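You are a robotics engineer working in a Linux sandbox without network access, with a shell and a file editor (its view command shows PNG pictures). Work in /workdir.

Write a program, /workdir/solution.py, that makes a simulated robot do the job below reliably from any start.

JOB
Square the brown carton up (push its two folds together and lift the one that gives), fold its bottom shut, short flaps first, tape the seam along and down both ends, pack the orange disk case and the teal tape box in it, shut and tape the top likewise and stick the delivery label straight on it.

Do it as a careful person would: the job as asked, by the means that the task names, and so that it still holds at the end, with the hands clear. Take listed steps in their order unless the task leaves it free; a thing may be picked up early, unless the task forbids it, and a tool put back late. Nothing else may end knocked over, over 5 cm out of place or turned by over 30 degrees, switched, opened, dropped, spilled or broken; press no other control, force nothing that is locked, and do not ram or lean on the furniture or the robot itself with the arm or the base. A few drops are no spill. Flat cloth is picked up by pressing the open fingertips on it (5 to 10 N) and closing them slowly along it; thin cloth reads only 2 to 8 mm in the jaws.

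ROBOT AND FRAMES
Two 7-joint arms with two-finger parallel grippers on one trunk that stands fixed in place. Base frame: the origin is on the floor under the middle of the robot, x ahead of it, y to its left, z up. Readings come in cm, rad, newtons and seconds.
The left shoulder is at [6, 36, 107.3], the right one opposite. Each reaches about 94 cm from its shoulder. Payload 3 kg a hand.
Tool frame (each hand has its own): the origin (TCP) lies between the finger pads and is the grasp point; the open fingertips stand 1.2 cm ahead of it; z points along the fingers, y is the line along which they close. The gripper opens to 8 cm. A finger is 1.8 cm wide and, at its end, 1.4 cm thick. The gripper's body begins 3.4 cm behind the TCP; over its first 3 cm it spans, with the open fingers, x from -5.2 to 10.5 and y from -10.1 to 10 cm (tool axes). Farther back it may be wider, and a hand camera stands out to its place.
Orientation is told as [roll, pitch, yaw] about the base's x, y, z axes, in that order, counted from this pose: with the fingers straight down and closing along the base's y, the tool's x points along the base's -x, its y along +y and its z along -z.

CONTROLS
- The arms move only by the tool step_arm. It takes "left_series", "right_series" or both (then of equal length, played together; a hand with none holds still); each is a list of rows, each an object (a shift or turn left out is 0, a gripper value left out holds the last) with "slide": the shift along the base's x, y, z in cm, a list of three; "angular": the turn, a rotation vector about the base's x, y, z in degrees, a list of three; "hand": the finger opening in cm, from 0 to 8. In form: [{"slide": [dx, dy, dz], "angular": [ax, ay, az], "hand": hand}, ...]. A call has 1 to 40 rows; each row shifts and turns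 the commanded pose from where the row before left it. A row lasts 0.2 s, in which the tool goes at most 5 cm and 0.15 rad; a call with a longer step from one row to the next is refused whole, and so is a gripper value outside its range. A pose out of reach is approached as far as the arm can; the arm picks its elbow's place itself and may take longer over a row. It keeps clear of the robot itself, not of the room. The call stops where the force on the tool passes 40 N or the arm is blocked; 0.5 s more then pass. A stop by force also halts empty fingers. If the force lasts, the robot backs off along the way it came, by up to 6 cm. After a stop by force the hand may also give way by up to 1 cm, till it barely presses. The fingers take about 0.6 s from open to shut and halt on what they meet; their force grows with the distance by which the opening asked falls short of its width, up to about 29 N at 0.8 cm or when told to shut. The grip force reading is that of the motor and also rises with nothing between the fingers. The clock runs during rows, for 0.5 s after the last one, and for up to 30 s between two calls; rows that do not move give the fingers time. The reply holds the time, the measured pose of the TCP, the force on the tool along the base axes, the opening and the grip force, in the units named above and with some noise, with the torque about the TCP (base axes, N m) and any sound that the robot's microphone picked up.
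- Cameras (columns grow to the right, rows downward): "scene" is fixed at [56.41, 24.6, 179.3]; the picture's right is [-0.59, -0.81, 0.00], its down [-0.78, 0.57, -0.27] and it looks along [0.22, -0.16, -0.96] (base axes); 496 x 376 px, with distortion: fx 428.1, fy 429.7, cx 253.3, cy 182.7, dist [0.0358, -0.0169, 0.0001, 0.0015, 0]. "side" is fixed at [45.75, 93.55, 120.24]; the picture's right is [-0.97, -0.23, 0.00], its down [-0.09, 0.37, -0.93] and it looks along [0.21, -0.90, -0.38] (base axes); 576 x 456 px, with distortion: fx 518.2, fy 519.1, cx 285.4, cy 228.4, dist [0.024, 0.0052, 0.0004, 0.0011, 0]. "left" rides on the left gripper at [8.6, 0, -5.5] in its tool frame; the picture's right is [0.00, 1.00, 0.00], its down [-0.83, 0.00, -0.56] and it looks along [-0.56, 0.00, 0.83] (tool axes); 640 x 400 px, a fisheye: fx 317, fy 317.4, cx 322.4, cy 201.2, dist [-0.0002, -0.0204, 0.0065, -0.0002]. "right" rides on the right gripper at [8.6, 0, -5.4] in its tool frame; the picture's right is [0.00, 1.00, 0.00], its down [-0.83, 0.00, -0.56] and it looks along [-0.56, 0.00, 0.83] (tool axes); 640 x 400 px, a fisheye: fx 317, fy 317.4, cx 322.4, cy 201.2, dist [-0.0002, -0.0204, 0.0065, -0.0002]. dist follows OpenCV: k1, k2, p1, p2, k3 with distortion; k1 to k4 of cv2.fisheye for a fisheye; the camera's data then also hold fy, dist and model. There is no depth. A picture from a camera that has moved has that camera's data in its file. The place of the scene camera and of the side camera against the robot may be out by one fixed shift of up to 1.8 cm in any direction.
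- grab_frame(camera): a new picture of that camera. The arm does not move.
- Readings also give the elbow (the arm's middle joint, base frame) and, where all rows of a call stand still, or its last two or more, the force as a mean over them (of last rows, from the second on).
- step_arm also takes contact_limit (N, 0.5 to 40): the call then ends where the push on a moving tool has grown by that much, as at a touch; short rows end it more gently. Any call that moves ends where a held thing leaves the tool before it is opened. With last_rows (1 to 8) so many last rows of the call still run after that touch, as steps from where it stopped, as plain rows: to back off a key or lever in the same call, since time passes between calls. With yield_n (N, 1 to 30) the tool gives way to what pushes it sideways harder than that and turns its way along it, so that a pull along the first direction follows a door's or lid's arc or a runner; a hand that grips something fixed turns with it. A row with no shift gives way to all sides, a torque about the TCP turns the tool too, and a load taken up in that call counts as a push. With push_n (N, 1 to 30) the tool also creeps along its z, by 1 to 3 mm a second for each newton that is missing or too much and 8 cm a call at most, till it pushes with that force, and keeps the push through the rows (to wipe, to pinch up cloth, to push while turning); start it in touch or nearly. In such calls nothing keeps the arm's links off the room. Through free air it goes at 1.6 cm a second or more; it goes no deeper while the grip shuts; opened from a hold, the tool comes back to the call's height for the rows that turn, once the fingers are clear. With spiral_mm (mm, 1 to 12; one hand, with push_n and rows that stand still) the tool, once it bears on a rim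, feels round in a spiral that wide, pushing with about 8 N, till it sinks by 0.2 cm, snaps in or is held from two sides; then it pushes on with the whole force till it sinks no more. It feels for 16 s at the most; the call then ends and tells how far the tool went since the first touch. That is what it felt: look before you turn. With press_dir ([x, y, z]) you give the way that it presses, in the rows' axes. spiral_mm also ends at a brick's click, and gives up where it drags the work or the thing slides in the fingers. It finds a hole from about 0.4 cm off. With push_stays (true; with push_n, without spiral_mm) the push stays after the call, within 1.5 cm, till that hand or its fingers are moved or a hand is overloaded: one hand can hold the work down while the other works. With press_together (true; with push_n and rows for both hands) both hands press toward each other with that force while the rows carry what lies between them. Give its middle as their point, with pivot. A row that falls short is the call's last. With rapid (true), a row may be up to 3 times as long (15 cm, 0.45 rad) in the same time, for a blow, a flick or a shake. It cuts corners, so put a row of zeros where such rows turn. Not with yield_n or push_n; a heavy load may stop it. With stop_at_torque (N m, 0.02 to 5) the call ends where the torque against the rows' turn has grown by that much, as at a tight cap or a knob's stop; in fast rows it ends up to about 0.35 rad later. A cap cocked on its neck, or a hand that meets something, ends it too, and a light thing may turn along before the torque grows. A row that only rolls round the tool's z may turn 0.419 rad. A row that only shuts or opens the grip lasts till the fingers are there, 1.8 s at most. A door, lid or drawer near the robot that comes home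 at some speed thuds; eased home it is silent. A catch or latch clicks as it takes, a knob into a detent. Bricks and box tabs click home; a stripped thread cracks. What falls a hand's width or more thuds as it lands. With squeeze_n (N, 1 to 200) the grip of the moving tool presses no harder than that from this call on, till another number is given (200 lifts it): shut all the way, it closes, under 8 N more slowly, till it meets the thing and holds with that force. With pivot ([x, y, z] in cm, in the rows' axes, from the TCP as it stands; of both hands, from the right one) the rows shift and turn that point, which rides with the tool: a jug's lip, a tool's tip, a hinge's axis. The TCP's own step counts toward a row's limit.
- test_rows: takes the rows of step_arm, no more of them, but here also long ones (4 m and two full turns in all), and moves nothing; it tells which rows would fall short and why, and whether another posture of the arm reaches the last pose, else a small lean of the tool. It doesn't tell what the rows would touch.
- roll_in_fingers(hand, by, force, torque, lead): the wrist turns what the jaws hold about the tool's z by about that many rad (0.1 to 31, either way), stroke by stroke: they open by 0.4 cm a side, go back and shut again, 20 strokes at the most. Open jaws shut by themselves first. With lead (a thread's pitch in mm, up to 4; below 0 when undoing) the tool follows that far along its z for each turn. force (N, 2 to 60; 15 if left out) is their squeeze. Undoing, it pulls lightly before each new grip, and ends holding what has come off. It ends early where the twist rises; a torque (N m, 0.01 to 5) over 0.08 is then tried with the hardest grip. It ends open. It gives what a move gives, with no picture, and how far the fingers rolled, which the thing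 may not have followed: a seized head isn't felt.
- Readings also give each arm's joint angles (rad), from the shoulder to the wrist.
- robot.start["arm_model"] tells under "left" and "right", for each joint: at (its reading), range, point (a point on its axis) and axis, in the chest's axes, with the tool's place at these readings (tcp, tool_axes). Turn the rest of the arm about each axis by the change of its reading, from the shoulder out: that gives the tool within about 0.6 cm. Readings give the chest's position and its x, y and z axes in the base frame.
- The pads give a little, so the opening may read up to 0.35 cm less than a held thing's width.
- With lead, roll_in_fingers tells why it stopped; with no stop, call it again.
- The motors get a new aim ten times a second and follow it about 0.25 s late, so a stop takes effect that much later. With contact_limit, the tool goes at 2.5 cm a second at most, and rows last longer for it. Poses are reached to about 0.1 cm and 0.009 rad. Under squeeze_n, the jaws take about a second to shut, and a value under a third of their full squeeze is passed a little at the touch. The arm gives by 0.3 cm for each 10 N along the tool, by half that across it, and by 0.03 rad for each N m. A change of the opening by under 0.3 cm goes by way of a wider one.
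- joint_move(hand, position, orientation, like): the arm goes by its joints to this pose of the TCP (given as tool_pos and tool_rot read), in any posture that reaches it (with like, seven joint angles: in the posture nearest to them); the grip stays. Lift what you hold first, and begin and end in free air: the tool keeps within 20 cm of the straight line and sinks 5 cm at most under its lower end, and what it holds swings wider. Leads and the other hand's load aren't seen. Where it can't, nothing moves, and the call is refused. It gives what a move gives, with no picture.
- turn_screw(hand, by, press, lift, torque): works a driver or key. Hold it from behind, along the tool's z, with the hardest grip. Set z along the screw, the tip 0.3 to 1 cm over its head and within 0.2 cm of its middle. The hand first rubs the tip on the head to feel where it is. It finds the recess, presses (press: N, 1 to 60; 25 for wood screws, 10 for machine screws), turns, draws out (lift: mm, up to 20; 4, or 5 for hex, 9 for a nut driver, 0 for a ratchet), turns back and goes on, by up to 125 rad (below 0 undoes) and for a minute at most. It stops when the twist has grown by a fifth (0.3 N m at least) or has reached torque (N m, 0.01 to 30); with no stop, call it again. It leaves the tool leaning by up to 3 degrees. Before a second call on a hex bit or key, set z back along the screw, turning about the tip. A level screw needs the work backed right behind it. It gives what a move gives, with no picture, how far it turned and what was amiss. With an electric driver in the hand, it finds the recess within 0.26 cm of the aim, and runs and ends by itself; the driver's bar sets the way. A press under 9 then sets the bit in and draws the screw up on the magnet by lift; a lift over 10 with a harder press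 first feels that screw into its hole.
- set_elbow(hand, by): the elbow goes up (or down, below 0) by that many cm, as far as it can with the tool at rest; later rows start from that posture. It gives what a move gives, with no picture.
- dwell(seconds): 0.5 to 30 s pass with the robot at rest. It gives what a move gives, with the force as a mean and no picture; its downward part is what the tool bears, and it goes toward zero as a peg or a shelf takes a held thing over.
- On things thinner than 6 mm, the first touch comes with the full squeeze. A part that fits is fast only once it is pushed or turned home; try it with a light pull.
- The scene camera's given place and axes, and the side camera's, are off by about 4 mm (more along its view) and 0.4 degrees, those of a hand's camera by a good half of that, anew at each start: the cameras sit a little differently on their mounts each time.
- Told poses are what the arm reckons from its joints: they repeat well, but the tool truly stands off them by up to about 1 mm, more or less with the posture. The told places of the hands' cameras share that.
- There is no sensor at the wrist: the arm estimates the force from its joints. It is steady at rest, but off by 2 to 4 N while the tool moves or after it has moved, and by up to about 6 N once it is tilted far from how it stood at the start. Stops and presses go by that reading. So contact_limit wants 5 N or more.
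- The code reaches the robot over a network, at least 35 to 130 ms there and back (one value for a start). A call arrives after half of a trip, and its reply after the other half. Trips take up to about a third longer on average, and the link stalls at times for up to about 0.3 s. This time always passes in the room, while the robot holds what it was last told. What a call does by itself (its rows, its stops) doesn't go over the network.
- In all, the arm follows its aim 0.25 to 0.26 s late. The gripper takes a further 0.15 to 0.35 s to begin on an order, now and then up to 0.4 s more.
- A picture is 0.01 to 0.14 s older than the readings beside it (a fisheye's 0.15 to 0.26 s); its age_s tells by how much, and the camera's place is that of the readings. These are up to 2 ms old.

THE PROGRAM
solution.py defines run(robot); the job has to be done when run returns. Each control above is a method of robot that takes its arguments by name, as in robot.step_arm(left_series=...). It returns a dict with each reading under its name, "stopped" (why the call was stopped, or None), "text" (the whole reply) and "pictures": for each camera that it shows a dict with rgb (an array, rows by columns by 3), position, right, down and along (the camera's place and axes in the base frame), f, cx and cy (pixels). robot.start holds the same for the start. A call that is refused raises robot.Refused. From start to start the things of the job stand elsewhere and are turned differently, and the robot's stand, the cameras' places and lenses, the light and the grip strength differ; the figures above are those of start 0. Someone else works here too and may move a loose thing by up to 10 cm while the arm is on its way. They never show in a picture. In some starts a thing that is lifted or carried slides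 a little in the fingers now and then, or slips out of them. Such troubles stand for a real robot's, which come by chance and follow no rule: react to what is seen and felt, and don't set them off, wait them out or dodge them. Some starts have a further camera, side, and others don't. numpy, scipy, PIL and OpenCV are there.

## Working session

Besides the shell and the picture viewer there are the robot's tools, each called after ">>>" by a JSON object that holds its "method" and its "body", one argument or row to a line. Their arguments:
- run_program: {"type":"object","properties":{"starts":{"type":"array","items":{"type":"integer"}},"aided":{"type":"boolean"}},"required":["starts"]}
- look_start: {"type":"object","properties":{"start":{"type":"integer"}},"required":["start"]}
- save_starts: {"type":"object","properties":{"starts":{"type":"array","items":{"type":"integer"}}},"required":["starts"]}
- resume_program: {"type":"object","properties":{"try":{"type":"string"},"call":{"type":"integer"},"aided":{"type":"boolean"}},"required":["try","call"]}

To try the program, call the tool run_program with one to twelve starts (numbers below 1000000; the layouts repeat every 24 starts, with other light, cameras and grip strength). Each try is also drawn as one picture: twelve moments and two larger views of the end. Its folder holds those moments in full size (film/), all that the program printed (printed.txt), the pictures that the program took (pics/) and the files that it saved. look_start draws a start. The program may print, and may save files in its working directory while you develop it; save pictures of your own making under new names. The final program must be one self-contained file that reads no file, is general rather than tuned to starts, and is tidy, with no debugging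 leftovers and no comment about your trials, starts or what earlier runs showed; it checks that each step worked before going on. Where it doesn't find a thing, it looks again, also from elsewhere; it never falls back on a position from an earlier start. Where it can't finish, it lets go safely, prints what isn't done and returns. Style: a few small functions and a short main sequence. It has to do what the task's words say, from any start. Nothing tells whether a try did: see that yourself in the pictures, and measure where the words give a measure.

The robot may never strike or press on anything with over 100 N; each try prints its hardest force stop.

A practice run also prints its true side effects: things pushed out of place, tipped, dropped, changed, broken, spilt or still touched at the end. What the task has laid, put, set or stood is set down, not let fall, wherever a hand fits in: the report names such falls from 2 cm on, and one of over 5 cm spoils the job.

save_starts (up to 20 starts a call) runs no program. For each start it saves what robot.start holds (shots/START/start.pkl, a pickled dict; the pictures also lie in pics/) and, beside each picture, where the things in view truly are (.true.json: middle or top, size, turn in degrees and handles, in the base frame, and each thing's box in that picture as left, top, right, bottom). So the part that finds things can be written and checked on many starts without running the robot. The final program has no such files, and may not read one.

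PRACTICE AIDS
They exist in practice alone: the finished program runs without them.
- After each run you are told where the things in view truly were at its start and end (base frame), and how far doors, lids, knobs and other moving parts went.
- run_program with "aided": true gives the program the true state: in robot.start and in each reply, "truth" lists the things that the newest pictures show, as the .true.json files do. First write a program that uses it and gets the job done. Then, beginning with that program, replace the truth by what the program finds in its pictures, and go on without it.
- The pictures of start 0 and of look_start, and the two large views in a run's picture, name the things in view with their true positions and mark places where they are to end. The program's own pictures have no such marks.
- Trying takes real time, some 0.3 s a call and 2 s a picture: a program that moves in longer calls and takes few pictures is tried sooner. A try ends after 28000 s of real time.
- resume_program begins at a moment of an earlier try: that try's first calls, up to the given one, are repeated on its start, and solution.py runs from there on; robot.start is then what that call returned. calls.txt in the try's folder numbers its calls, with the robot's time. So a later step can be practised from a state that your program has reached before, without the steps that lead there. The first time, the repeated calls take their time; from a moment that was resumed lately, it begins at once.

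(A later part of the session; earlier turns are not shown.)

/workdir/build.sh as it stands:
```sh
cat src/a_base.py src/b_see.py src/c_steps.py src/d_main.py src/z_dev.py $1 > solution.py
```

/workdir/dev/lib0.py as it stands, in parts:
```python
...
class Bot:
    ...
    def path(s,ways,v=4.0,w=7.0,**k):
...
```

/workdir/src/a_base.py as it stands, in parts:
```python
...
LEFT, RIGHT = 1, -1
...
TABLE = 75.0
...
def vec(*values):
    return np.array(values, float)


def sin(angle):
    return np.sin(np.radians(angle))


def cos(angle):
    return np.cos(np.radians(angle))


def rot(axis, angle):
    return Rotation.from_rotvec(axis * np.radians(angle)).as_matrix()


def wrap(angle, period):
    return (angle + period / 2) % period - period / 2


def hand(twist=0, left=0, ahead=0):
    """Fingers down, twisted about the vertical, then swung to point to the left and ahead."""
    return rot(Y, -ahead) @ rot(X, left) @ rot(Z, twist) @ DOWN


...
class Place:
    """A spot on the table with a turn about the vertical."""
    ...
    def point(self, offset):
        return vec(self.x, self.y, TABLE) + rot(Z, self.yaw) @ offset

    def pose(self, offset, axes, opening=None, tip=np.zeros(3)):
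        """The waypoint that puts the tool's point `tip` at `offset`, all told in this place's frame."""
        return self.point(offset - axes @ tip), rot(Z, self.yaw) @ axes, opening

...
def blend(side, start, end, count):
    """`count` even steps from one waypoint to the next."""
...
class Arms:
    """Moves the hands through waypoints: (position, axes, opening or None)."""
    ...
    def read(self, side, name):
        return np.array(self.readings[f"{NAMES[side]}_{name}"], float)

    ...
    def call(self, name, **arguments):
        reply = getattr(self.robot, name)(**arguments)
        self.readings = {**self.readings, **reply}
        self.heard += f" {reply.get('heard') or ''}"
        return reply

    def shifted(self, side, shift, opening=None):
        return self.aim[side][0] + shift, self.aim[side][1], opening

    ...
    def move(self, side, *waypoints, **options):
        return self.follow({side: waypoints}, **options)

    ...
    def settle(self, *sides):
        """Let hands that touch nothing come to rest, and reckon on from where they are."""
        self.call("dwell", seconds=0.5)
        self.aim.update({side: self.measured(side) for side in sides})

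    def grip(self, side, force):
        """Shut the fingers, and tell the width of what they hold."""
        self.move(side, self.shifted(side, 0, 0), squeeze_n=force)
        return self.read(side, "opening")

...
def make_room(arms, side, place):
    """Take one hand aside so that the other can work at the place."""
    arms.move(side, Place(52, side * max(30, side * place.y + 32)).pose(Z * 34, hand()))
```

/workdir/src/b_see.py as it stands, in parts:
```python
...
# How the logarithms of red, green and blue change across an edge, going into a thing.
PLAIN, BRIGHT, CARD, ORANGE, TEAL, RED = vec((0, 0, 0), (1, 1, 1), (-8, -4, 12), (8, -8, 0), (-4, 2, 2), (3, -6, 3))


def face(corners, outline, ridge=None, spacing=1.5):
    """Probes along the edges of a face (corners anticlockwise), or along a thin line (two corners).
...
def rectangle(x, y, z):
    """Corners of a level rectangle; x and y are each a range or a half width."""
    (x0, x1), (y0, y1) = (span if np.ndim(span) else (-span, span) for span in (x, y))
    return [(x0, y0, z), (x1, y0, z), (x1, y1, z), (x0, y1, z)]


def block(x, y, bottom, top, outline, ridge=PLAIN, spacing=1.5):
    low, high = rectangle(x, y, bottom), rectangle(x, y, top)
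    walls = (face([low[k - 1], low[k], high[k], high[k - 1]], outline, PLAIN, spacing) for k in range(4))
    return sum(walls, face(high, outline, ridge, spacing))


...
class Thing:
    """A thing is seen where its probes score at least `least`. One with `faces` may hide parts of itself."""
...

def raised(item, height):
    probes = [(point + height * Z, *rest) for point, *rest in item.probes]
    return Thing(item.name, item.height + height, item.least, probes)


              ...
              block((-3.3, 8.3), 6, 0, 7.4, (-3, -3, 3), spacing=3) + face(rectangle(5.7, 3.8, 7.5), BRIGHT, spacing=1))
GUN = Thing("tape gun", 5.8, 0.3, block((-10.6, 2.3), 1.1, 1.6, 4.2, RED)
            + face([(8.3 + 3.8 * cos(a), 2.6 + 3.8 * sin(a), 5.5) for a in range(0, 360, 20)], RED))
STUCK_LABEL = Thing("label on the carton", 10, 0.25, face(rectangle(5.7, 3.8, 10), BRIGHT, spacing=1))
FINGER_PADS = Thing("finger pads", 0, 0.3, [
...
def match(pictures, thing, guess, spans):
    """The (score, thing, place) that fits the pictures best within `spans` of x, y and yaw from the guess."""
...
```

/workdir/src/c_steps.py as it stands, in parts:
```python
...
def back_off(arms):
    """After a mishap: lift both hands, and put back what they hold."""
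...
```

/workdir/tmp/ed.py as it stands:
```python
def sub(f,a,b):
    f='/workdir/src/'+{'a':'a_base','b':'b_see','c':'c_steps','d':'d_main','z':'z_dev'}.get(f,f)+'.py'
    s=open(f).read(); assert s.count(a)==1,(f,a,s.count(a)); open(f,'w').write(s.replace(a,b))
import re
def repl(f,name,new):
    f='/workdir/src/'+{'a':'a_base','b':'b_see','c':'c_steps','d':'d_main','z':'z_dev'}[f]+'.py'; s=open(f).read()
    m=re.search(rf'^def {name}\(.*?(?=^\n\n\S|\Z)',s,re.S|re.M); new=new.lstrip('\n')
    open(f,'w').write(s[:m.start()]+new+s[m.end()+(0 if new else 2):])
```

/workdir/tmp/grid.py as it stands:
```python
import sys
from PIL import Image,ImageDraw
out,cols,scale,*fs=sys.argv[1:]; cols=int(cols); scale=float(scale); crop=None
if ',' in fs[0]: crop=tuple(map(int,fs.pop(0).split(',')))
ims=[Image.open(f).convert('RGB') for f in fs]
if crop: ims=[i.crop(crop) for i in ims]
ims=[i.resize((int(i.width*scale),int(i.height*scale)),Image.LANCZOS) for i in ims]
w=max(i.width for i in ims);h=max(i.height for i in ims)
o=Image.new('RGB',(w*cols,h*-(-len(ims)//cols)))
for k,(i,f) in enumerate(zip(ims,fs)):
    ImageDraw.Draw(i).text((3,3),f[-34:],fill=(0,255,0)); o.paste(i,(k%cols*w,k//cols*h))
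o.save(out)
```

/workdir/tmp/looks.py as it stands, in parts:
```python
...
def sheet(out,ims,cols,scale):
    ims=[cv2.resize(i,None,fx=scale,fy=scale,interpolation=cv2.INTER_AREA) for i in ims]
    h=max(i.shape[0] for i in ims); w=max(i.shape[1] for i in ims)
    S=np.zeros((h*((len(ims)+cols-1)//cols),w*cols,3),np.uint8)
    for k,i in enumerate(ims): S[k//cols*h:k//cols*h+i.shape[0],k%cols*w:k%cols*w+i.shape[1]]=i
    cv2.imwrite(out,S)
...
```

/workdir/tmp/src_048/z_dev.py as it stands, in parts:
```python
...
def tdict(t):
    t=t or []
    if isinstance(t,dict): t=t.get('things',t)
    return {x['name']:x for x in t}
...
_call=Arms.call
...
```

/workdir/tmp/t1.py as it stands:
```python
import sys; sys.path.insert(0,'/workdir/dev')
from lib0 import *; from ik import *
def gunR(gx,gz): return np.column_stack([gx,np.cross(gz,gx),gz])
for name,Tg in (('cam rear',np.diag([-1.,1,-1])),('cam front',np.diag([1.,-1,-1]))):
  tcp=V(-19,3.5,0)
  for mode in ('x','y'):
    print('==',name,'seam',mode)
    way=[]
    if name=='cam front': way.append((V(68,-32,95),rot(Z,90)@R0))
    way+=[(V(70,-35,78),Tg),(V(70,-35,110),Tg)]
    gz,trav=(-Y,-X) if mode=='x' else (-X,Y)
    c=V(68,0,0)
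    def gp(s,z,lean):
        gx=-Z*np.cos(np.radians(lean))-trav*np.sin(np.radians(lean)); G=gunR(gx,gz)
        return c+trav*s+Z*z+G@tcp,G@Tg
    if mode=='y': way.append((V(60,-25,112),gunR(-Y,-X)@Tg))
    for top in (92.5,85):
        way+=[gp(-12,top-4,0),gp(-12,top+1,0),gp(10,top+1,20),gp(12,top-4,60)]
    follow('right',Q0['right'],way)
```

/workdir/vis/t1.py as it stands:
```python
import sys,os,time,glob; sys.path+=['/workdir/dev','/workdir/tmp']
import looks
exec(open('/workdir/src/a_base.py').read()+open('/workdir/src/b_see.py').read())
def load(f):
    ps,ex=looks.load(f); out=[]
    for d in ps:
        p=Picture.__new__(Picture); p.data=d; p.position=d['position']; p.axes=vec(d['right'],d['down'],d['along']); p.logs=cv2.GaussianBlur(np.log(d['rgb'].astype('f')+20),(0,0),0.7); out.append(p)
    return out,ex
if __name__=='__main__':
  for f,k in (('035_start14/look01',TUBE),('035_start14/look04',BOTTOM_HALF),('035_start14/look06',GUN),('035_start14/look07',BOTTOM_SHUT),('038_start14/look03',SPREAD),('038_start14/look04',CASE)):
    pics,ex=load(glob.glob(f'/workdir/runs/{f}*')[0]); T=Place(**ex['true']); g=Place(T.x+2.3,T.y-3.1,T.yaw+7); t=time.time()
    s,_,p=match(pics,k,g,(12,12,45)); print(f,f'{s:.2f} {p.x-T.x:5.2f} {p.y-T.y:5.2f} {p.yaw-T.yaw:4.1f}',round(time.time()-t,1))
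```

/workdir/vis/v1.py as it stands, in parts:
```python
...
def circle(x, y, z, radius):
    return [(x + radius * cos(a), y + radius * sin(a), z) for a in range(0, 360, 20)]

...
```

View /workdir/tmp/o.png

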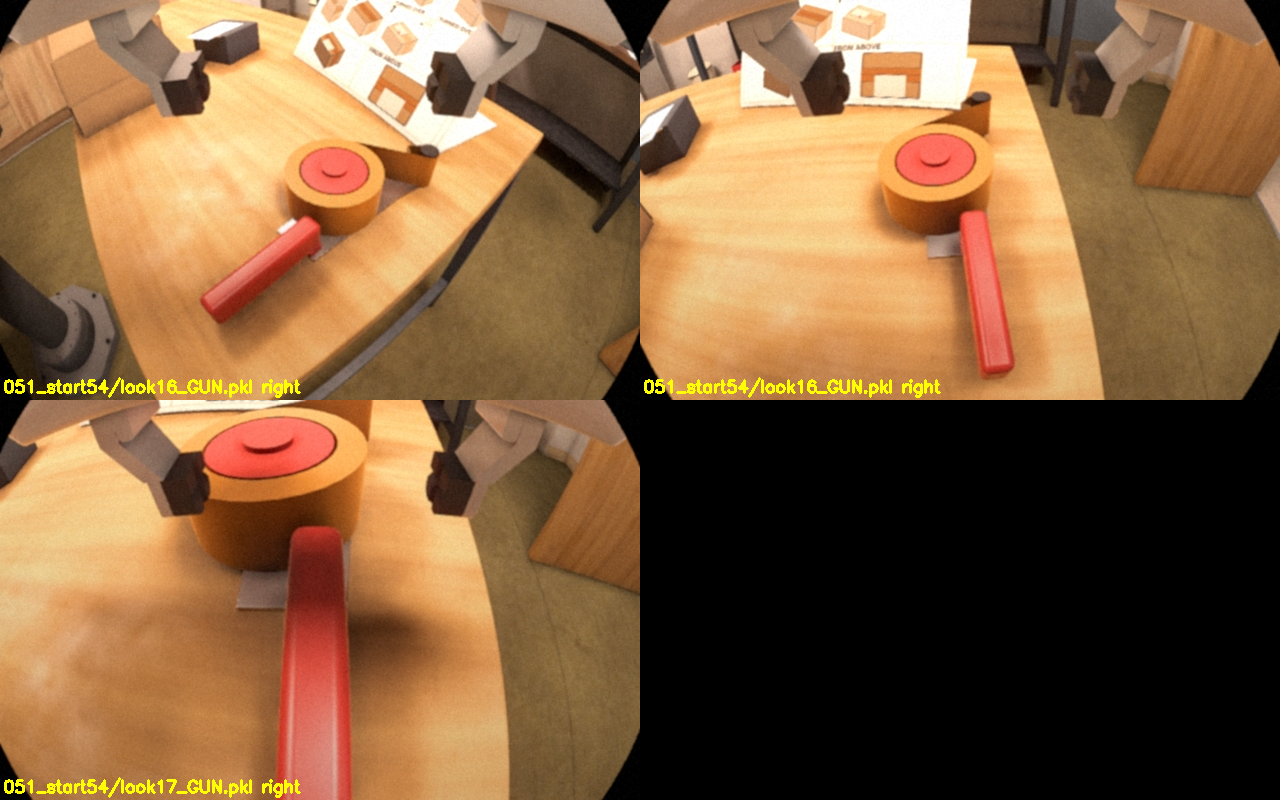

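```bash
cd /workdir; grep -E "^#(11[0-9]|12[0-3]) " runs/051_start56/moves.txt | cut -c1-60; grep -E "GUN|AJAR" runs/051_start56/looks.txt | head -5 | cut -c1-80
cat > ex/g1.py <<'E'
def gtruth(arms):
    T={}
    for c in ('scene','side','right','left'):
        with suppress(arms.robot.Refused): T.update(tdict(_call(arms,'grab_frame',camera=c).get('truth')))
        if 'red tape gun' in T: return T['red tape gun']
def gstate(t):
    if t is None or t['centre'][2]<74: return 'gone'
    return 'A' if t['tilt']<30 else 'C' if t['tilt']>150 else 'B' if t['handles'][0][2]<76.45 and t['centre'][2]<79.9 else 'D'
def dropit(arms,box,top,share):
    def roller(x, z, lean, y=0):
        gun = rot(Y, 90 - lean) @ rot(X, 90)
        return box.pose(vec(x, y, top + z) - gun @ vec(17.65, -3.5, -0.2), gun @ hand())
    W=[arms.aim[RIGHT],arms.shifted(RIGHT, Z * 10), Place(box.x + 3, box.y - 35).pose(Z * 15, hand()),roller(13.6, 2, 0, -15),roller(13.6,-2,0)]
    P=[]
    for a,b,n in zip(W,W[1:],(4,6,22,6)): P+=blend(RIGHT,a,b,n)
    k=int(share*(len(P)-6))+2
    with suppress(Failed):
        arms.move(RIGHT,*P[:k],step=3.9,turn=8); print('   from',arms.read(RIGHT,'tool_pos'),end=' ')
        arms.move(RIGHT,*[(p[0],p[1],2.6) for p in P[k:k+6]],step=3.9,turn=8)
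    arms.call('dwell',seconds=1.5); arms.settle(RIGHT); arms.move(RIGHT,arms.shifted(RIGHT,0,8)); back_off(arms)
    arms.move(RIGHT,Place(50,-40).pose(Z*36,hand(),8))
def run(robot):
    arms=Arms(robot); box=Place(65,-7); make_room(arms,LEFT,box); rng=np.random.default_rng(SEED)
    for n in range(40):
        t=gtruth(arms); s=gstate(t); print(n,s,t and (t['centre'],t['yaw'],t['tilt'],t['handles'][0]),flush=True)
        if s=='gone': return
        h=vec(*t['handles'][0]); c=vec(*t['centre']); yaw=np.degrees(np.arctan2(*(c-h)[1::-1]))-{'A':5.3,'C':-5.3}.get(s,0)
        g=Place(*Place(h[0],h[1],yaw).point(9.4*X)[:2],yaw)
        try:
          if s in 'BD':
            sg=1 if s=='B' else -1; ax=hand(wrap(yaw-40,180)+40-yaw)
            arms.move(RIGHT,g.pose(vec(8,-5*sg,22),ax,0),g.pose(vec(8,-5*sg,9.5),ax)); arms.move(RIGHT,g.pose(vec(8,4*sg,9.5),ax),step=0.6); arms.move(RIGHT,g.pose(vec(8,4*sg,25),ax,8))
            arms.move(RIGHT,Place(50,-40).pose(Z*36,hand(),8))
          else:
            arms.move(RIGHT,g.pose(vec(1,0,20),hand(),8),g.pose(vec(1,0,7),hand())); arms.move(RIGHT,g.pose(vec(1,0,3.1),hand()),step=0.8); arms.grip(RIGHT,200)
            dropit(arms,box,17.4,rng.random())
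        except Failed as e: print('   ',str(e)[:60]); back_off(arms); arms.move(RIGHT,Place(50,-40).pose(Z*36,hand(),8))
SEED=1
E
sh build.sh ex/g1.py
```

```text
#110 take_pictures:384 t265.0 | l p[51.97 29.97 109.02] F[-1
#111 take_pictures:385 t266.1 | l p[51.98 29.95 109.02] F[-0
#113 take_pictures:384 t268.5 | l p[51.97 29.94 109.04] F[-0
#114 take_pictures:385 t269.6 | l p[51.96 29.96 109.04] F[-0
#116 take:467 t271.9 | l p[51.98 30.01 109.02] F[-0.9 -0.3 -
#117 last_look:401 t272.9 | l p[52.01 29.99 109.01] F[-1.0 -
#119 take:469 t275.8 | l p[52.01 30.0 109.01] F[-0.6 -1.0 0.
#120 take:470 t277.6 | l p[52.01 29.98 109.01] F[-0.5 0.2 -0
#121 tape_seam:693 t279.5 | l p[52.02 29.98 109.01] F[-0.5 -
#122 hold_shut:623 t283.5 | l p[57.34 -7.77 99.2] F[-0.9 -1.
#123 hold_shut:626 t284.8 | l p[57.39 -7.79 97.93] F[-0.5 -0
      GUN 66.3 -49.9 -6 s0.51 
2 #11 GUN 66.7 -50.0 -6 s0.68  
15 #108 BOTTOM_AJAR 65.1 -7.7 0 s0.64  
16 #115 GUN 66.7 -50.0 -6 s0.68  
17 #118 GUN 66.7 -50.1 -7 s0.67  
```

>>> {"method": "resume_program", "body": {
  "try": "051_start56",
  "call": 106,
  "aided": true
}}

```text
start 56: the program ran to its end; ended at 260 s after 5 calls; force stops 0; side effects: none; picture: runs/052_start56/film.png
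truly, at the start (base frame, cm): brown carton middle [74.1, -16.2, 75.2], turned -81.0 degrees; orange disk case middle [61.3, 18.7, 76.7], turned 106.0 degrees; brown carton inside top [69.9, -16.8, 82.8], turned -81.0 degrees; teal tape box middle [73.9, 11.1, 76.2], turned 3.0 degrees; delivery label middle [89.8, 8.0, 82.5], turned -88.0 degrees; brown carton back bottom flap middle [67.8, -32.3, 76.1], turned to 0.0 degrees (shut 90.0, open 0.0); brown carton right bottom flap middle [68.7, -35.2, 75.4], turned to -0.0 degrees (shut 90.0, open 0.0); brown carton front bottom flap middle [65.5, -17.5, 75.2], turned to 0.0 degrees (shut 90.0, open 0.0); brown carton left bottom flap middle [65.5, -14.4, 75.8], turned to 0.0 degrees (shut 90.0, open 0.0); brown carton back wall middle [76.4, -31.0, 76.1], turned to 178.0 degrees (shut 90.0, open 0.0); brown carton left wall middle [73.6, -13.2, 75.8], turned to 2.0 degrees (shut 90.0, open 0.0); red tape gun middle [71.4, -48.9, 77.9], turned -6.0 degrees; brown carton back top flap middle [84.9, -29.7, 76.1], turned to 0.0 degrees (shut 90.0, open 0.0); brown carton front top flap middle [82.6, -14.8, 75.2], turned to 0.0 degrees (shut 90.0, open 0.0); brown carton left top flap middle [81.8, -11.9, 75.8], turned to 0.0 degrees (shut 90.0, open 0.0)
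truly, at the end (base frame, cm): brown carton middle [64.7, -15.2, 87.4], turned -1.0 degrees; orange disk case middle [59.9, 34.0, 76.7], turned 90.0 degrees; brown carton inside top [64.8, -7.6, 91.6], turned -1.0 degrees; teal tape box middle [60.0, 23.6, 76.2], turned -88.0 degrees; delivery label middle [89.8, 8.0, 82.5], turned -88.0 degrees; brown carton front bottom flap middle [64.7, -12.3, 94.7], turned to 49.8 degrees (shut 90.0, open 0.0); brown carton left bottom flap middle [58.2, -7.6, 91.2], turned to 98.8 degrees (shut 90.0, open 0.0); brown carton left wall middle [54.4, -7.4, 87.4], turned to 87.5 degrees (shut 90.0, open 0.0); brown carton back bottom flap middle [65.5, -2.8, 94.7], turned to 50.3 degrees (shut 90.0, open 0.0); brown carton right bottom flap middle [72.0, -7.5, 91.3], turned to 98.1 degrees (shut 90.0, open 0.0); brown carton back wall middle [65.5, 0.1, 87.4], turned to 92.5 degrees (shut 90.0, open 0.0); brown carton front top flap middle [64.7, -15.2, 78.8], turned to 0.9 degrees (shut 90.0, open 0.0); brown carton left top flap middle [54.4, -7.4, 79.2], turned to -0.0 degrees (shut 90.0, open 0.0); brown carton right wall middle [75.8, -7.7, 87.4], turned to 87.5 degrees (shut 90.0, open 0.0); brown carton back top flap middle [65.5, 0.0, 78.8], turned to 1.2 degrees (shut 90.0, open 0.0); brown carton right top flap middle [75.8, -7.7, 79.2], turned to -0.0 degrees (shut 90.0, open 0.0)
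truly, parts that move: brown carton back bottom flap turns from 90 (shut) to 0 (open) degrees: 0 at the start, 0 to 87.3 on the way, 50.3 at the end; brown carton right bottom flap turns from 90 (shut) to 0 (open) degrees: -0 at the start, -0 to 165.1 on the way, 98.1 at the end; brown carton front bottom flap turns from 90 (shut) to 0 (open) degrees: 0 at the start, -2.1 to 86.5 on the way, 49.8 at the end; brown carton left bottom flap turns from 90 (shut) to 0 (open) degrees: 0 at the start, 0 to 166.2 on the way, 98.8 at the end; brown carton back wall turns from 90 (shut) to 0 (open) degrees: 178 at the start, 45 to 178 on the way, 92.5 at the end; brown carton left wall turns from 90 (shut) to 0 (open) degrees: 2 at the start, 2 to 135 on the way, 87.5 at the end; brown carton back top flap turns from 90 (shut) to 0 (open) degrees: 0 at the start, 0 to 1.3 on the way, 1.2 at the end; brown carton front top flap turns from 90 (shut) to 0 (open) degrees: 0 at the start, 0 to 0.9 on the way, 0.9 at the end
0 gone None
```

```bash
cd /workdir; sed -i 's/arms.move(RIGHT,Place(50,-40).pose(Z\*36,hand(),8))/arms.move(RIGHT,Place(50,-45).pose(Z*34,hand(0,0,8),8))/g; s/rng=np.random.default_rng(SEED)/rng=np.random.default_rng(SEED); arms.move(RIGHT,Place(50,-45).pose(Z*34,hand(0,0,8),8))/' ex/g1.py; sh build.sh ex/g1.py
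```

```text
(no output)
```

>>> {"method": "resume_program", "body": {
  "try": "051_start56",
  "call": 106,
  "aided": true
}}

```text
start 56: the program ran to its end; ended at 539 s after 167 calls; force stops 27, the hardest at 52 N; side effects: none; picture: runs/053_start56/film.png
truly, at the start (base frame, cm): brown carton middle [74.1, -16.2, 75.2], turned -81.0 degrees; orange disk case middle [61.3, 18.7, 76.7], turned 106.0 degrees; brown carton inside top [69.9, -16.8, 82.8], turned -81.0 degrees; teal tape box middle [73.9, 11.1, 76.2], turned 3.0 degrees; delivery label middle [89.8, 8.0, 82.5], turned -88.0 degrees; brown carton back bottom flap middle [67.8, -32.3, 76.1], turned to 0.0 degrees (shut 90.0, open 0.0); brown carton right bottom flap middle [68.7, -35.2, 75.4], turned to -0.0 degrees (shut 90.0, open 0.0); brown carton front bottom flap middle [65.5, -17.5, 75.2], turned to 0.0 degrees (shut 90.0, open 0.0); brown carton left bottom flap middle [65.5, -14.4, 75.8], turned to 0.0 degrees (shut 90.0, open 0.0); brown carton back wall middle [76.4, -31.0, 76.1], turned to 178.0 degrees (shut 90.0, open 0.0); brown carton left wall middle [73.6, -13.2, 75.8], turned to 2.0 degrees (shut 90.0, open 0.0); red tape gun middle [71.4, -48.9, 77.9], turned -6.0 degrees; brown carton back top flap middle [84.9, -29.7, 76.1], turned to 0.0 degrees (shut 90.0, open 0.0); brown carton front top flap middle [82.6, -14.8, 75.2], turned to 0.0 degrees (shut 90.0, open 0.0); brown carton left top flap middle [81.8, -11.9, 75.8], turned to 0.0 degrees (shut 90.0, open 0.0)
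truly, at the end (base frame, cm): brown carton middle [64.7, -15.2, 87.4], turned -1.0 degrees; orange disk case middle [59.9, 34.0, 76.7], turned 90.0 degrees; brown carton inside top [64.8, -7.6, 91.6], turned -1.0 degrees; teal tape box middle [60.0, 23.6, 76.2], turned -88.0 degrees; delivery label middle [89.8, 8.0, 82.5], turned -88.0 degrees; brown carton front bottom flap middle [64.7, -12.3, 94.7], turned to 49.8 degrees (shut 90.0, open 0.0); brown carton left bottom flap middle [58.2, -7.6, 91.2], turned to 98.8 degrees (shut 90.0, open 0.0); brown carton left wall middle [54.4, -7.4, 87.4], turned to 87.5 degrees (shut 90.0, open 0.0); brown carton front top flap middle [64.7, -15.2, 78.8], turned to 0.9 degrees (shut 90.0, open 0.0)
truly, parts that move: brown carton back bottom flap turns from 90 (shut) to 0 (open) degrees: 0 at the start, 0 to 50.3 on the way, 50.3 at the end; brown carton right bottom flap turns from 90 (shut) to 0 (open) degrees: -0 at the start, -0 to 98.1 on the way, 98.1 at the end; brown carton front bottom flap turns from 90 (shut) to 0 (open) degrees: 0 at the start, 0 to 49.8 on the way, 49.8 at the end; brown carton left bottom flap turns from 90 (shut) to 0 (open) degrees: 0 at the start, 0 to 98.8 on the way, 98.8 at the end; brown carton back wall turns from 90 (shut) to 0 (open) degrees: 178 at the start, 92.5 to 178 on the way, 92.5 at the end; brown carton left wall turns from 90 (shut) to 0 (open) degrees: 2 at the start, 2 to 87.5 on the way, 87.5 at the end; brown carton back top flap turns from 90 (shut) to 0 (open) degrees: 0 at the start, 0 to 1.2 on the way, 1.2 at the end; brown carton front top flap turns from 90 (shut) to 0 (open) degrees: 0 at the start, 0 to 0.9 on the way, 0.9 at the end
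_off 491 ['left hand out of reach, approached as far as the arm can: row 1 (row 1: the arm is stretched; short by 1.5 cm and 0.0 rad)']
19 A ([77.3, -52.8, 77.9], 6.0, 0, [68.2, -55.6, 77.9])
    stopped in row 5 (right hand): the force on the tool passed 
   at #98 ['move:152']
   REACH back_off 491 ['left hand out of reach, approached as far as the arm can: row 1 (row 1: the arm is stretched; short by 1.5 cm and 0.0 rad)']
20 A ([77.7, -53.2, 77.9], 7.0, 0, [68.6, -56.1, 77.9])
    stopped in row 2 (right hand): the force on the tool passed 
   at #103 ['move:152']
   REACH back_off 491 ['left hand out of reach, approached as far as the arm can: row 1 (row 1: the arm is stretched; short by 1.5 cm and 0.0 rad)']
21 A ([77.7, -53.2, 77.9], 7.0, 0, [68.6, -56.0, 77.9])
    stopped in row 5 (right hand): the force on the tool passed 
   at #108 ['move:152']
   REACH back_off 491 ['left hand out of reach, approached as far as the arm can: row 1 (row 1: the arm is stretched; short by 1.5 cm and 0.0 rad)']
22 A ([78.0, -53.4, 77.9], 8.0, 0, [69.0, -56.4, 77.9])
    stopped in row 5 (right hand): the force on the tool passed 
   at #113 ['move:152']
   REACH back_off 491 ['left hand out of reach, approached as far as the arm can: row 1 (row 1: the arm is stretched; short by 1.5 cm and 0.0 rad)']
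23 A ([78.5, -53.6, 77.9], 9.0, 0, [69.5, -56.7, 77.9])
    stopped in row 5 (right hand): the force on the tool passed 
   at #118 ['move:152']
   REACH back_off 491 ['left hand out of reach, approached as far as the arm can: row 1 (row 1: the arm is stretched; short by 1.5 cm and 0.0 rad)']
24 A ([78.9, -53.9, 77.9], 9.0, 0, [69.9, -57.1, 77.9])
    stopped in row 2 (right hand): the force on the tool passed 
   at #123 ['move:152']
   REACH back_off 491 ['left hand out of reach, approached as far as the arm can: row 1 (row 1: the arm is stretched; short by 1.5 cm and 0.0 rad)']
25 A ([78.9, -53.9, 77.9], 9.0, 0, [69.9, -57.1, 77.9])
    stopped in row 2 (right hand): the force on the tool passed 
   at #128 ['move:152']
   REACH back_off 491 ['left hand out of reach, approached as far as the arm can: row 1 (row 1: the arm is stretched; short by 1.5 cm and 0.0 rad)']
26 A ([78.9, -53.9, 77.9], 9.0, 0, [69.9, -57.1, 77.9])
    stopped in row 5 (right hand): the force on the tool passed 
   at #133 ['move:152']
   REACH back_off 491 ['left hand out of reach, approached as far as the arm can: row 1 (row 1: the arm is stretched; short by 1.5 cm and 0.0 rad)']
27 gone None
```

```bash
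cd /workdir; sed -i "s/{'A':5.3,'C':-5.3}/{'A':11.1,'C':-11.1}/; s/point(9.4\*X)/point(4.7*X)/; s/t\['handles'\]\[0\]\[2\]<76.45 and t\['centre'\]\[2\]<79.9/t['centre'][2]-t['handles'][0][2]>2.3/" ex/g1.py
cat >> ex/g1.py <<'E'
def back_off(arms):
    with suppress(Failed): arms.move(RIGHT, arms.shifted(RIGHT, Z * np.clip(TABLE + 32 - arms.aim[RIGHT][0][2], 3, 14)), step=2.5)
E
sh build.sh ex/g1.py
```

```text
(no output)
```

>>> {"method": "resume_program", "body": {
  "try": "051_start56",
  "call": 106,
  "aided": true
}}

```text
start 56: the program ran to its end; ended at 283 s after 17 calls; force stops 0; side effects: none; picture: runs/054_start56/film.png
truly, at the start (base frame, cm): brown carton middle [74.1, -16.2, 75.2], turned -81.0 degrees; orange disk case middle [61.3, 18.7, 76.7], turned 106.0 degrees; brown carton inside top [69.9, -16.8, 82.8], turned -81.0 degrees; teal tape box middle [73.9, 11.1, 76.2], turned 3.0 degrees; delivery label middle [89.8, 8.0, 82.5], turned -88.0 degrees; brown carton back bottom flap middle [67.8, -32.3, 76.1], turned to 0.0 degrees (shut 90.0, open 0.0); brown carton right bottom flap middle [68.7, -35.2, 75.4], turned to -0.0 degrees (shut 90.0, open 0.0); brown carton front bottom flap middle [65.5, -17.5, 75.2], turned to 0.0 degrees (shut 90.0, open 0.0); brown carton left bottom flap middle [65.5, -14.4, 75.8], turned to 0.0 degrees (shut 90.0, open 0.0); brown carton back wall middle [76.4, -31.0, 76.1], turned to 178.0 degrees (shut 90.0, open 0.0); brown carton left wall middle [73.6, -13.2, 75.8], turned to 2.0 degrees (shut 90.0, open 0.0); red tape gun middle [71.4, -48.9, 77.9], turned -6.0 degrees; brown carton back top flap middle [84.9, -29.7, 76.1], turned to 0.0 degrees (shut 90.0, open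 0.0); brown carton front top flap middle [82.6, -14.8, 75.2], turned to 0.0 degrees (shut 90.0, open 0.0); brown carton left top flap middle [81.8, -11.9, 75.8], turned to 0.0 degrees (shut 90.0, open 0.0)
truly, at the end (base frame, cm): brown carton middle [67.3, -1.9, 87.4], turned 33.0 degrees; orange disk case middle [59.9, 34.0, 76.7], turned 90.0 degrees; brown carton inside top [63.1, 4.6, 91.6], turned 33.0 degrees; teal tape box middle [60.0, 23.6, 76.2], turned -88.0 degrees; delivery label middle [89.8, 8.0, 82.5], turned -88.0 degrees; brown carton back bottom flap middle [61.1, 8.9, 94.7], turned to 50.1 degrees (shut 90.0, open 0.0); brown carton back wall middle [59.5, 11.4, 87.4], turned to 92.6 degrees (shut 90.0, open 0.0); brown carton right bottom flap middle [69.1, 8.6, 91.3], turned to 98.1 degrees (shut 90.0, open 0.0); brown carton left bottom flap middle [57.7, 0.9, 91.2], turned to 98.8 degrees (shut 90.0, open 0.0); brown carton front bottom flap middle [65.7, 0.6, 94.7], turned to 49.4 degrees (shut 90.0, open 0.0); brown carton back top flap middle [59.6, 11.3, 78.8], turned to 1.5 degrees (shut 90.0, open 0.0); brown carton left wall middle [54.4, -1.0, 87.4], turned to 87.4 degrees (shut 90.0, open 0.0); brown carton left top flap middle [54.4, -1.0, 79.2], turned to -0.0 degrees (shut 90.0, open 0.0)
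truly, parts that move: brown carton back bottom flap turns from 90 (shut) to 0 (open) degrees: 0 at the start, 0 to 50.3 on the way, 50.1 at the end; brown carton right bottom flap turns from 90 (shut) to 0 (open) degrees: -0 at the start, -0 to 98.1 on the way, 98.1 at the end; brown carton front bottom flap turns from 90 (shut) to 0 (open) degrees: 0 at the start, 0 to 49.8 on the way, 49.4 at the end; brown carton left bottom flap turns from 90 (shut) to 0 (open) degrees: 0 at the start, 0 to 98.8 on the way, 98.8 at the end; brown carton back wall turns from 90 (shut) to 0 (open) degrees: 178 at the start, 92.5 to 178 on the way, 92.6 at the end; brown carton left wall turns from 90 (shut) to 0 (open) degrees: 2 at the start, 2 to 87.5 on the way, 87.4 at the end; brown carton back top flap turns from 90 (shut) to 0 (open) degrees: 0 at the start, 0 to 1.5 on the way, 1.5 at the end; brown carton front top flap turns from 90 (shut) to 0 (open) degrees: 0 at the start, 0 to 0.9 on the way, 0.8 at the end
0 A ([71.4, -48.9, 77.9], -6.0, 0, [61.9, -49.5, 77.9])
   from [ 73.02 -34.86  97.96] 1 gone None
```

```bash
cd /workdir; ls runs/054_start56/pics | tail -8; python3 tmp/grid.py tmp/o.png 2 0.8 $(ls runs/054_start56/pics/*.png | tail -4); cat runs/054_start56/moves.txt | sed 's/| l p[^|]*|/|/' | cut -c1-150 | tail -9
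```

```text
148_scene.json
148_scene.png
149_side.json
149_side.png
150_right.json
150_right.png
151_left.json
151_left.png
#4 run:1077 t266.2 | r p[67.58 -50.3 78.04] F[-0.6 -4.0 -0.2] o8.0 g0  
#5 run:1077 t267.9 | r p[67.56 -50.27 78.04] F[-0.9 -3.3 1.2] o2.19 g41  
#6 dropit:1060 t272.1 | r p[73.02 -34.86 97.96] F[-1.0 -4.6 -2.6] o2.19 g41  
#7 dropit:1061 t273.9 | r p[76.94 -29.44 104.02] F[-0.8 -2.7 2.3] o2.58 g0  
#8 dropit:1062 t275.9 | r p[76.92 -29.48 104.03] F[0.2 -2.7 1.8] o2.58 g0  
#9 dropit:1062 t277.0 | r p[76.92 -29.48 104.04] F[0.3 -3.2 1.6] o2.58 g0  
#10 dropit:1062 t278.3 | r p[76.92 -29.48 104.04] F[-0.4 -3.4 1.3] o8.0 g0  
#11 back_off:1082 t279.3 | r p[76.94 -29.44 106.96] F[0.0 -2.5 1.3] o8.0 g0  
#12 dropit:1063 t282.4 | r p[50.06 -44.95 108.97] F[0.0 -1.7 0.1] o8.0 g0  
```

View /workdir/tmp/o.png

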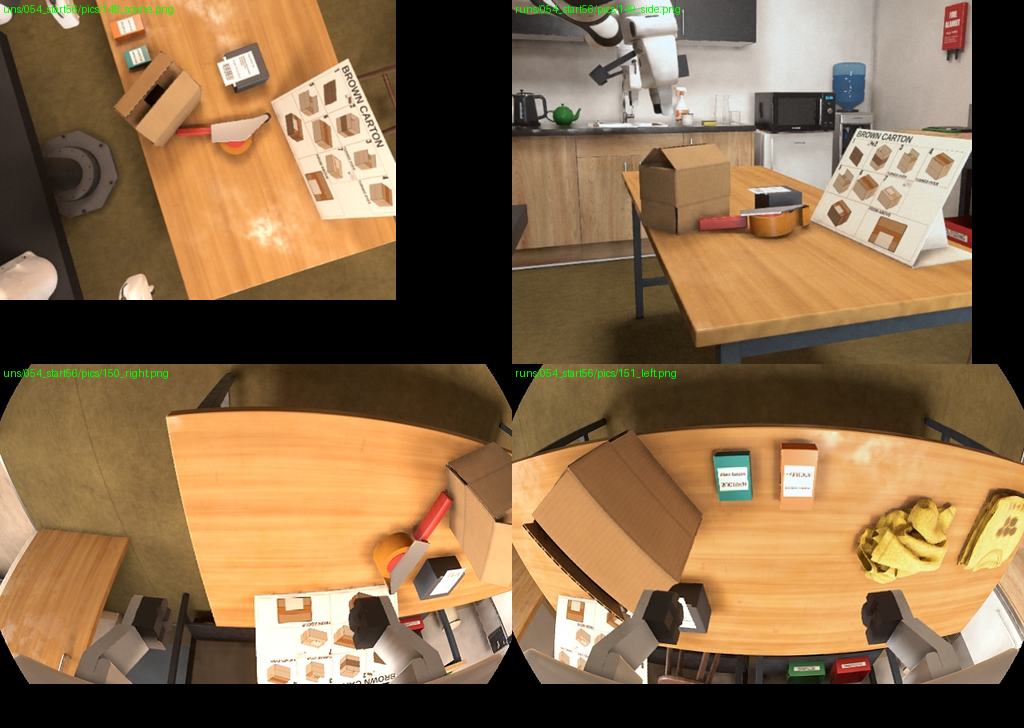

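```bash
cd /workdir; python3 - <<'E'
import sys; sys.path.insert(0,'tmp')
from ed import *
sub('b','''PLAIN, BRIGHT, CARD, ORANGE, TEAL, RED = vec((0, 0, 0), (1, 1, 1), (-8, -4, 12), (8, -8, 0), (-4, 2, 2), (3, -6, 3))
''','''PLAIN, BRIGHT, CARD, ORANGE = vec((0, 0, 0), (1, 1, 1), (-8, -4, 12), (8, -8, 0))
TEAL, RED, AMBER = vec((-4, 2, 2), (3, -6, 3), (3, 1, -4))
''')
repl('b','raised','''
def moved(thing, height, axes=np.eye(3)):
    """The thing turned about its origin, then raised."""
    probes = [(axes @ point + height * Z, axes @ along, axes @ normal, *rest)
              for point, along, normal, *rest in thing.probes]
    return Thing(thing.name, thing.height + height, thing.least, probes)


def tape_gun():
    """The gun about the axis of its handle: the handle, the roll and its hub, each from above and from below."""
    probes = block((-10.6, 2.3), 1.1, -1.3, 1.3, RED) + face(rectangle((-10.6, 2.3), 1.1, -1.3)[::-1], RED, PLAIN)
    for up in (1, -1):
        for radius, *contrasts in ((3.8, RED), (5, AMBER, PLAIN)):
            rim = [(8.3 + radius * cos(a), 2.6 + radius * sin(a) * up, 2.55 * up) for a in range(0, 360, 20)]
            probes += face(rim, *contrasts, spacing=2)
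    return Thing("tape gun", 0, 0.3, probes)
''')
sub('b','raised(item, height)','moved(item, height)')
sub('b','''GUN = Thing("tape gun", 5.8, 0.3, block((-10.6, 2.3), 1.1, 1.6, 4.2, RED)
            + face([(8.3 + 3.8 * cos(a), 2.6 + 3.8 * sin(a), 5.5) for a in range(0, 360, 20)], RED))
''','''GUN, *FALLEN_GUNS = (moved(tape_gun(), height, rot(Y, -slope) @ rot(X, roll))
                     for roll, slope, height in ((0, 0, 2.9), (90, 7.5, 2.5), (180, 0, 2.9), (270, 19, 4.5)))
''')
E
cat > vis/guns.py <<'E'
import sys; sys.path+=['/workdir/vis']
from t1 import *
from multiprocessing import Pool
def one(f):
    pics,ex=load(f); g=Place(**ex['found']); t=time.time()
    r=[match(pics,k,g,(12,12,45)) for k in (GUN,*FALLEN_GUNS)]
    return f"{f[5:]:32s} n{len(pics)} old {ex['score']:.2f} "+' | '.join(f'{s:.2f} {p.x-g.x:5.1f} {p.y-g.y:5.1f} {p.yaw-g.yaw:3.0f}' for s,_,p in r)+f' {time.time()-t:.1f}s'
if __name__=='__main__':
    for l in Pool(6).map(one,sys.argv[1:]): print(l)
E
nproc; python3 vis/guns.py runs/051_start5[0-9]/look02_GUN.pkl runs/051_start54/look{19,20,21,23,25}_GUN.pkl runs/051_start58/look{19,21,22,48,50,53}_GUN.pkl
```

```text
2
051_start50/look02_GUN.pkl       n2 old 0.52 0.48   0.1   0.0   0 | 0.27   0.0  -0.2  -3 | 0.34   0.6  -0.8  41 | 0.22  -0.3  -0.7  -6 12.2s
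051_start51/look02_GUN.pkl       n2 old 0.46 0.42   0.1   0.1   1 | 0.35   0.1  -0.2  -1 | 0.27  -0.6   2.2  21 | 0.27  -0.4  -1.3  -8 10.7s
051_start52/look02_GUN.pkl       n2 old 0.68 0.60   0.0   0.0   0 | 0.31   0.2  -0.1  -0 | 0.36   0.4  -1.0  43 | 0.28  -0.5  -0.7  -7 12.2s
051_start53/look02_GUN.pkl       n2 old 0.64 0.53   0.0   0.1   0 | 0.27   0.3   0.1  -8 | 0.30  -0.9   2.3  19 | 0.25  -0.3  -1.0 -12 11.2s
051_start54/look02_GUN.pkl       n2 old 0.63 0.53   0.0   0.1   1 | 0.27   0.2   0.2  -5 | 0.32  -0.7   2.7  17 | 0.25  -0.4  -0.5  -8 12.4s
051_start55/look02_GUN.pkl       n2 old 0.53 0.49   0.2   0.0   0 | 0.36   0.6  -0.1  -2 | 0.34   0.5  -0.7  40 | 0.26  -0.5  -0.9  -7 11.4s
051_start56/look02_GUN.pkl       n2 old 0.68 0.57   0.0   0.1   0 | 0.30   0.4  -0.2  -1 | 0.34   0.2  -1.0  43 | 0.26  -0.5  -0.5  -7 11.9s
051_start57/look02_GUN.pkl       n2 old 0.65 0.55   0.1   0.1   0 | 0.22   0.3  -0.1   0 | 0.32  -1.0   2.3  19 | 0.21  -0.3  -0.7  -7 12.0s
051_start58/look02_GUN.pkl       n2 old 0.67 0.58   0.0   0.1   1 | 0.23   0.2  -0.1  -1 | 0.35  -1.0   2.5  18 | 0.22  -0.3  -0.8  -7 12.1s
051_start59/look02_GUN.pkl       n2 old 0.67 0.59   0.0   0.1   0 | 0.30   0.2   0.0  -1 | 0.36   0.5  -1.0  43 | 0.26  -0.4  -0.6  -6 12.2s
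051_start54/look19_GUN.pkl       n2 old 0.20 0.20   0.3  -0.2  -2 | 0.53   5.3   3.0  19 | 0.21   7.6   4.4  26 | 0.30   5.2   2.7  23 12.2s
051_start54/look20_GUN.pkl       n2 old 0.20 0.17   0.5  -0.1   1 | 0.30   0.1   0.5  25 | 0.23  -0.3   0.8  23 | 0.15  -1.6   1.8  40 11.3s
051_start54/look21_GUN.pkl       n2 old 0.14 0.15  -0.1   0.1   0 | 0.43   0.4  -0.3  -8 | 0.16   0.3  -0.7  -7 | 0.24   0.0  -0.3  -7 13.0s
051_start54/look23_GUN.pkl       n2 old 0.15 0.16   0.4  -0.9  -7 | 0.45   0.5  -0.7 -10 | 0.15  -0.2  -0.1   2 | 0.24   0.2  -0.7  -9 12.8s
051_start54/look25_GUN.pkl       n2 old 0.18 0.17   0.0   0.1   0 | 0.45   0.4  -0.5  -1 | 0.16   0.3  -0.8  -7 | 0.24   0.1  -0.6  -1 12.7s
051_start58/look19_GUN.pkl       n2 old 0.28 0.29   0.1   0.2   0 | 0.15  -2.7  14.1  49 | 0.30   0.5   0.1  37 | 0.14  -3.6  12.7  42 12.0s
051_start58/look21_GUN.pkl       n2 old 0.67 0.62   0.1   0.0   1 | 0.26  -1.4   3.1  -7 | 0.42   2.3   1.5  18 | 0.27  -1.3   0.3 -13 12.5s
051_start58/look22_GUN.pkl       n1 old 0.68 0.55   0.2  -0.2   1 | 0.63   0.2  -0.4  -1 | 0.32  -0.5  -0.9  42 | 0.48  -0.7   1.7   0 7.5s
051_start58/look48_GUN.pkl       n2 old 0.30 0.30   0.2  -0.1  -0 | 0.11   4.3  -2.1 -17 | 0.30  -1.5   0.0  45 | 0.14   8.4  -6.1 -35 7.6s
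051_start58/look50_GUN.pkl       n1 old 0.35 0.39   0.0  -0.2   1 | 0.20  -1.9 -10.9 -15 | 0.38   2.5   0.7  19 | 0.23  -2.6  -6.5 -16 2.8s
051_start58/look53_GUN.pkl       n2 old 0.67 0.59   0.1   0.1   1 | 0.25   0.3  -0.1   2 | 0.36   0.5  -0.6  40 | 0.22  -0.3  -0.7  -6 4.5s
```

```bash
cd /workdir; cat > vis/over.py <<'E'
import sys; sys.path+=['/workdir/vis']
from t1 import *
def draw(p,thing,place):
    im=p.data['rgb'][...,::-1].copy(); im=cv2.resize(im,None,fx=2,fy=2)
    P=np.array([place.point(q[0]) for q in thing.probes]); r=(P-p.position)@p.axes.T
    x,y,z=r.T; rad=np.hypot(x,y); a=np.arctan2(rad,z); sc=a*np.polyval([*p.data['dist'][::-1],1],a*a)/rad
    for u,v in zip(p.data['cx']+p.data['f']*x*sc,p.data['cy']+p.data['fy']*y*sc): cv2.circle(im,(int(2*u+1),int(2*v+1)),1,(255,255,0),-1)
    return im[::-1,::-1].copy()
if __name__=='__main__':
  ims=[]
  for f in sys.argv[2:]:
    pics,ex=load(f); th=eval(sys.argv[1]); s,_,pl=match(pics,th,Place(**ex['found']),(2,2,30))
    for p in pics:
        s1,_,p1=match([p],th,pl,(2,2,5)); print(f,f'{s:.2f} alone {s1:.2f} {p1.x-pl.x:.1f} {p1.y-pl.y:.1f} {p1.yaw-pl.yaw:.1f}',np.round(p.position-p.data['told'],2)); ims.append(draw(p,th,pl))
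  looks.sheet('tmp/o.png',ims,2,0.6)
E
python3 vis/over.py GUN runs/051_start51/look02_GUN.pkl runs/051_start55/look02_GUN.pkl
```

```text
runs/051_start51/look02_GUN.pkl 0.42 alone 0.58 0.0 -0.6 1.0 [-0.07 -0.74  0.28]
runs/051_start51/look02_GUN.pkl 0.42 alone 0.56 -0.1 0.1 1.3 [ 0.23  0.06 -0.2 ]
runs/051_start55/look02_GUN.pkl 0.49 alone 0.57 -0.1 -0.3 0.8 [ 0.28 -0.77  0.49]
runs/051_start55/look02_GUN.pkl 0.49 alone 0.63 0.0 0.2 0.0 [ 0.41 -0.18 -0.06]
```

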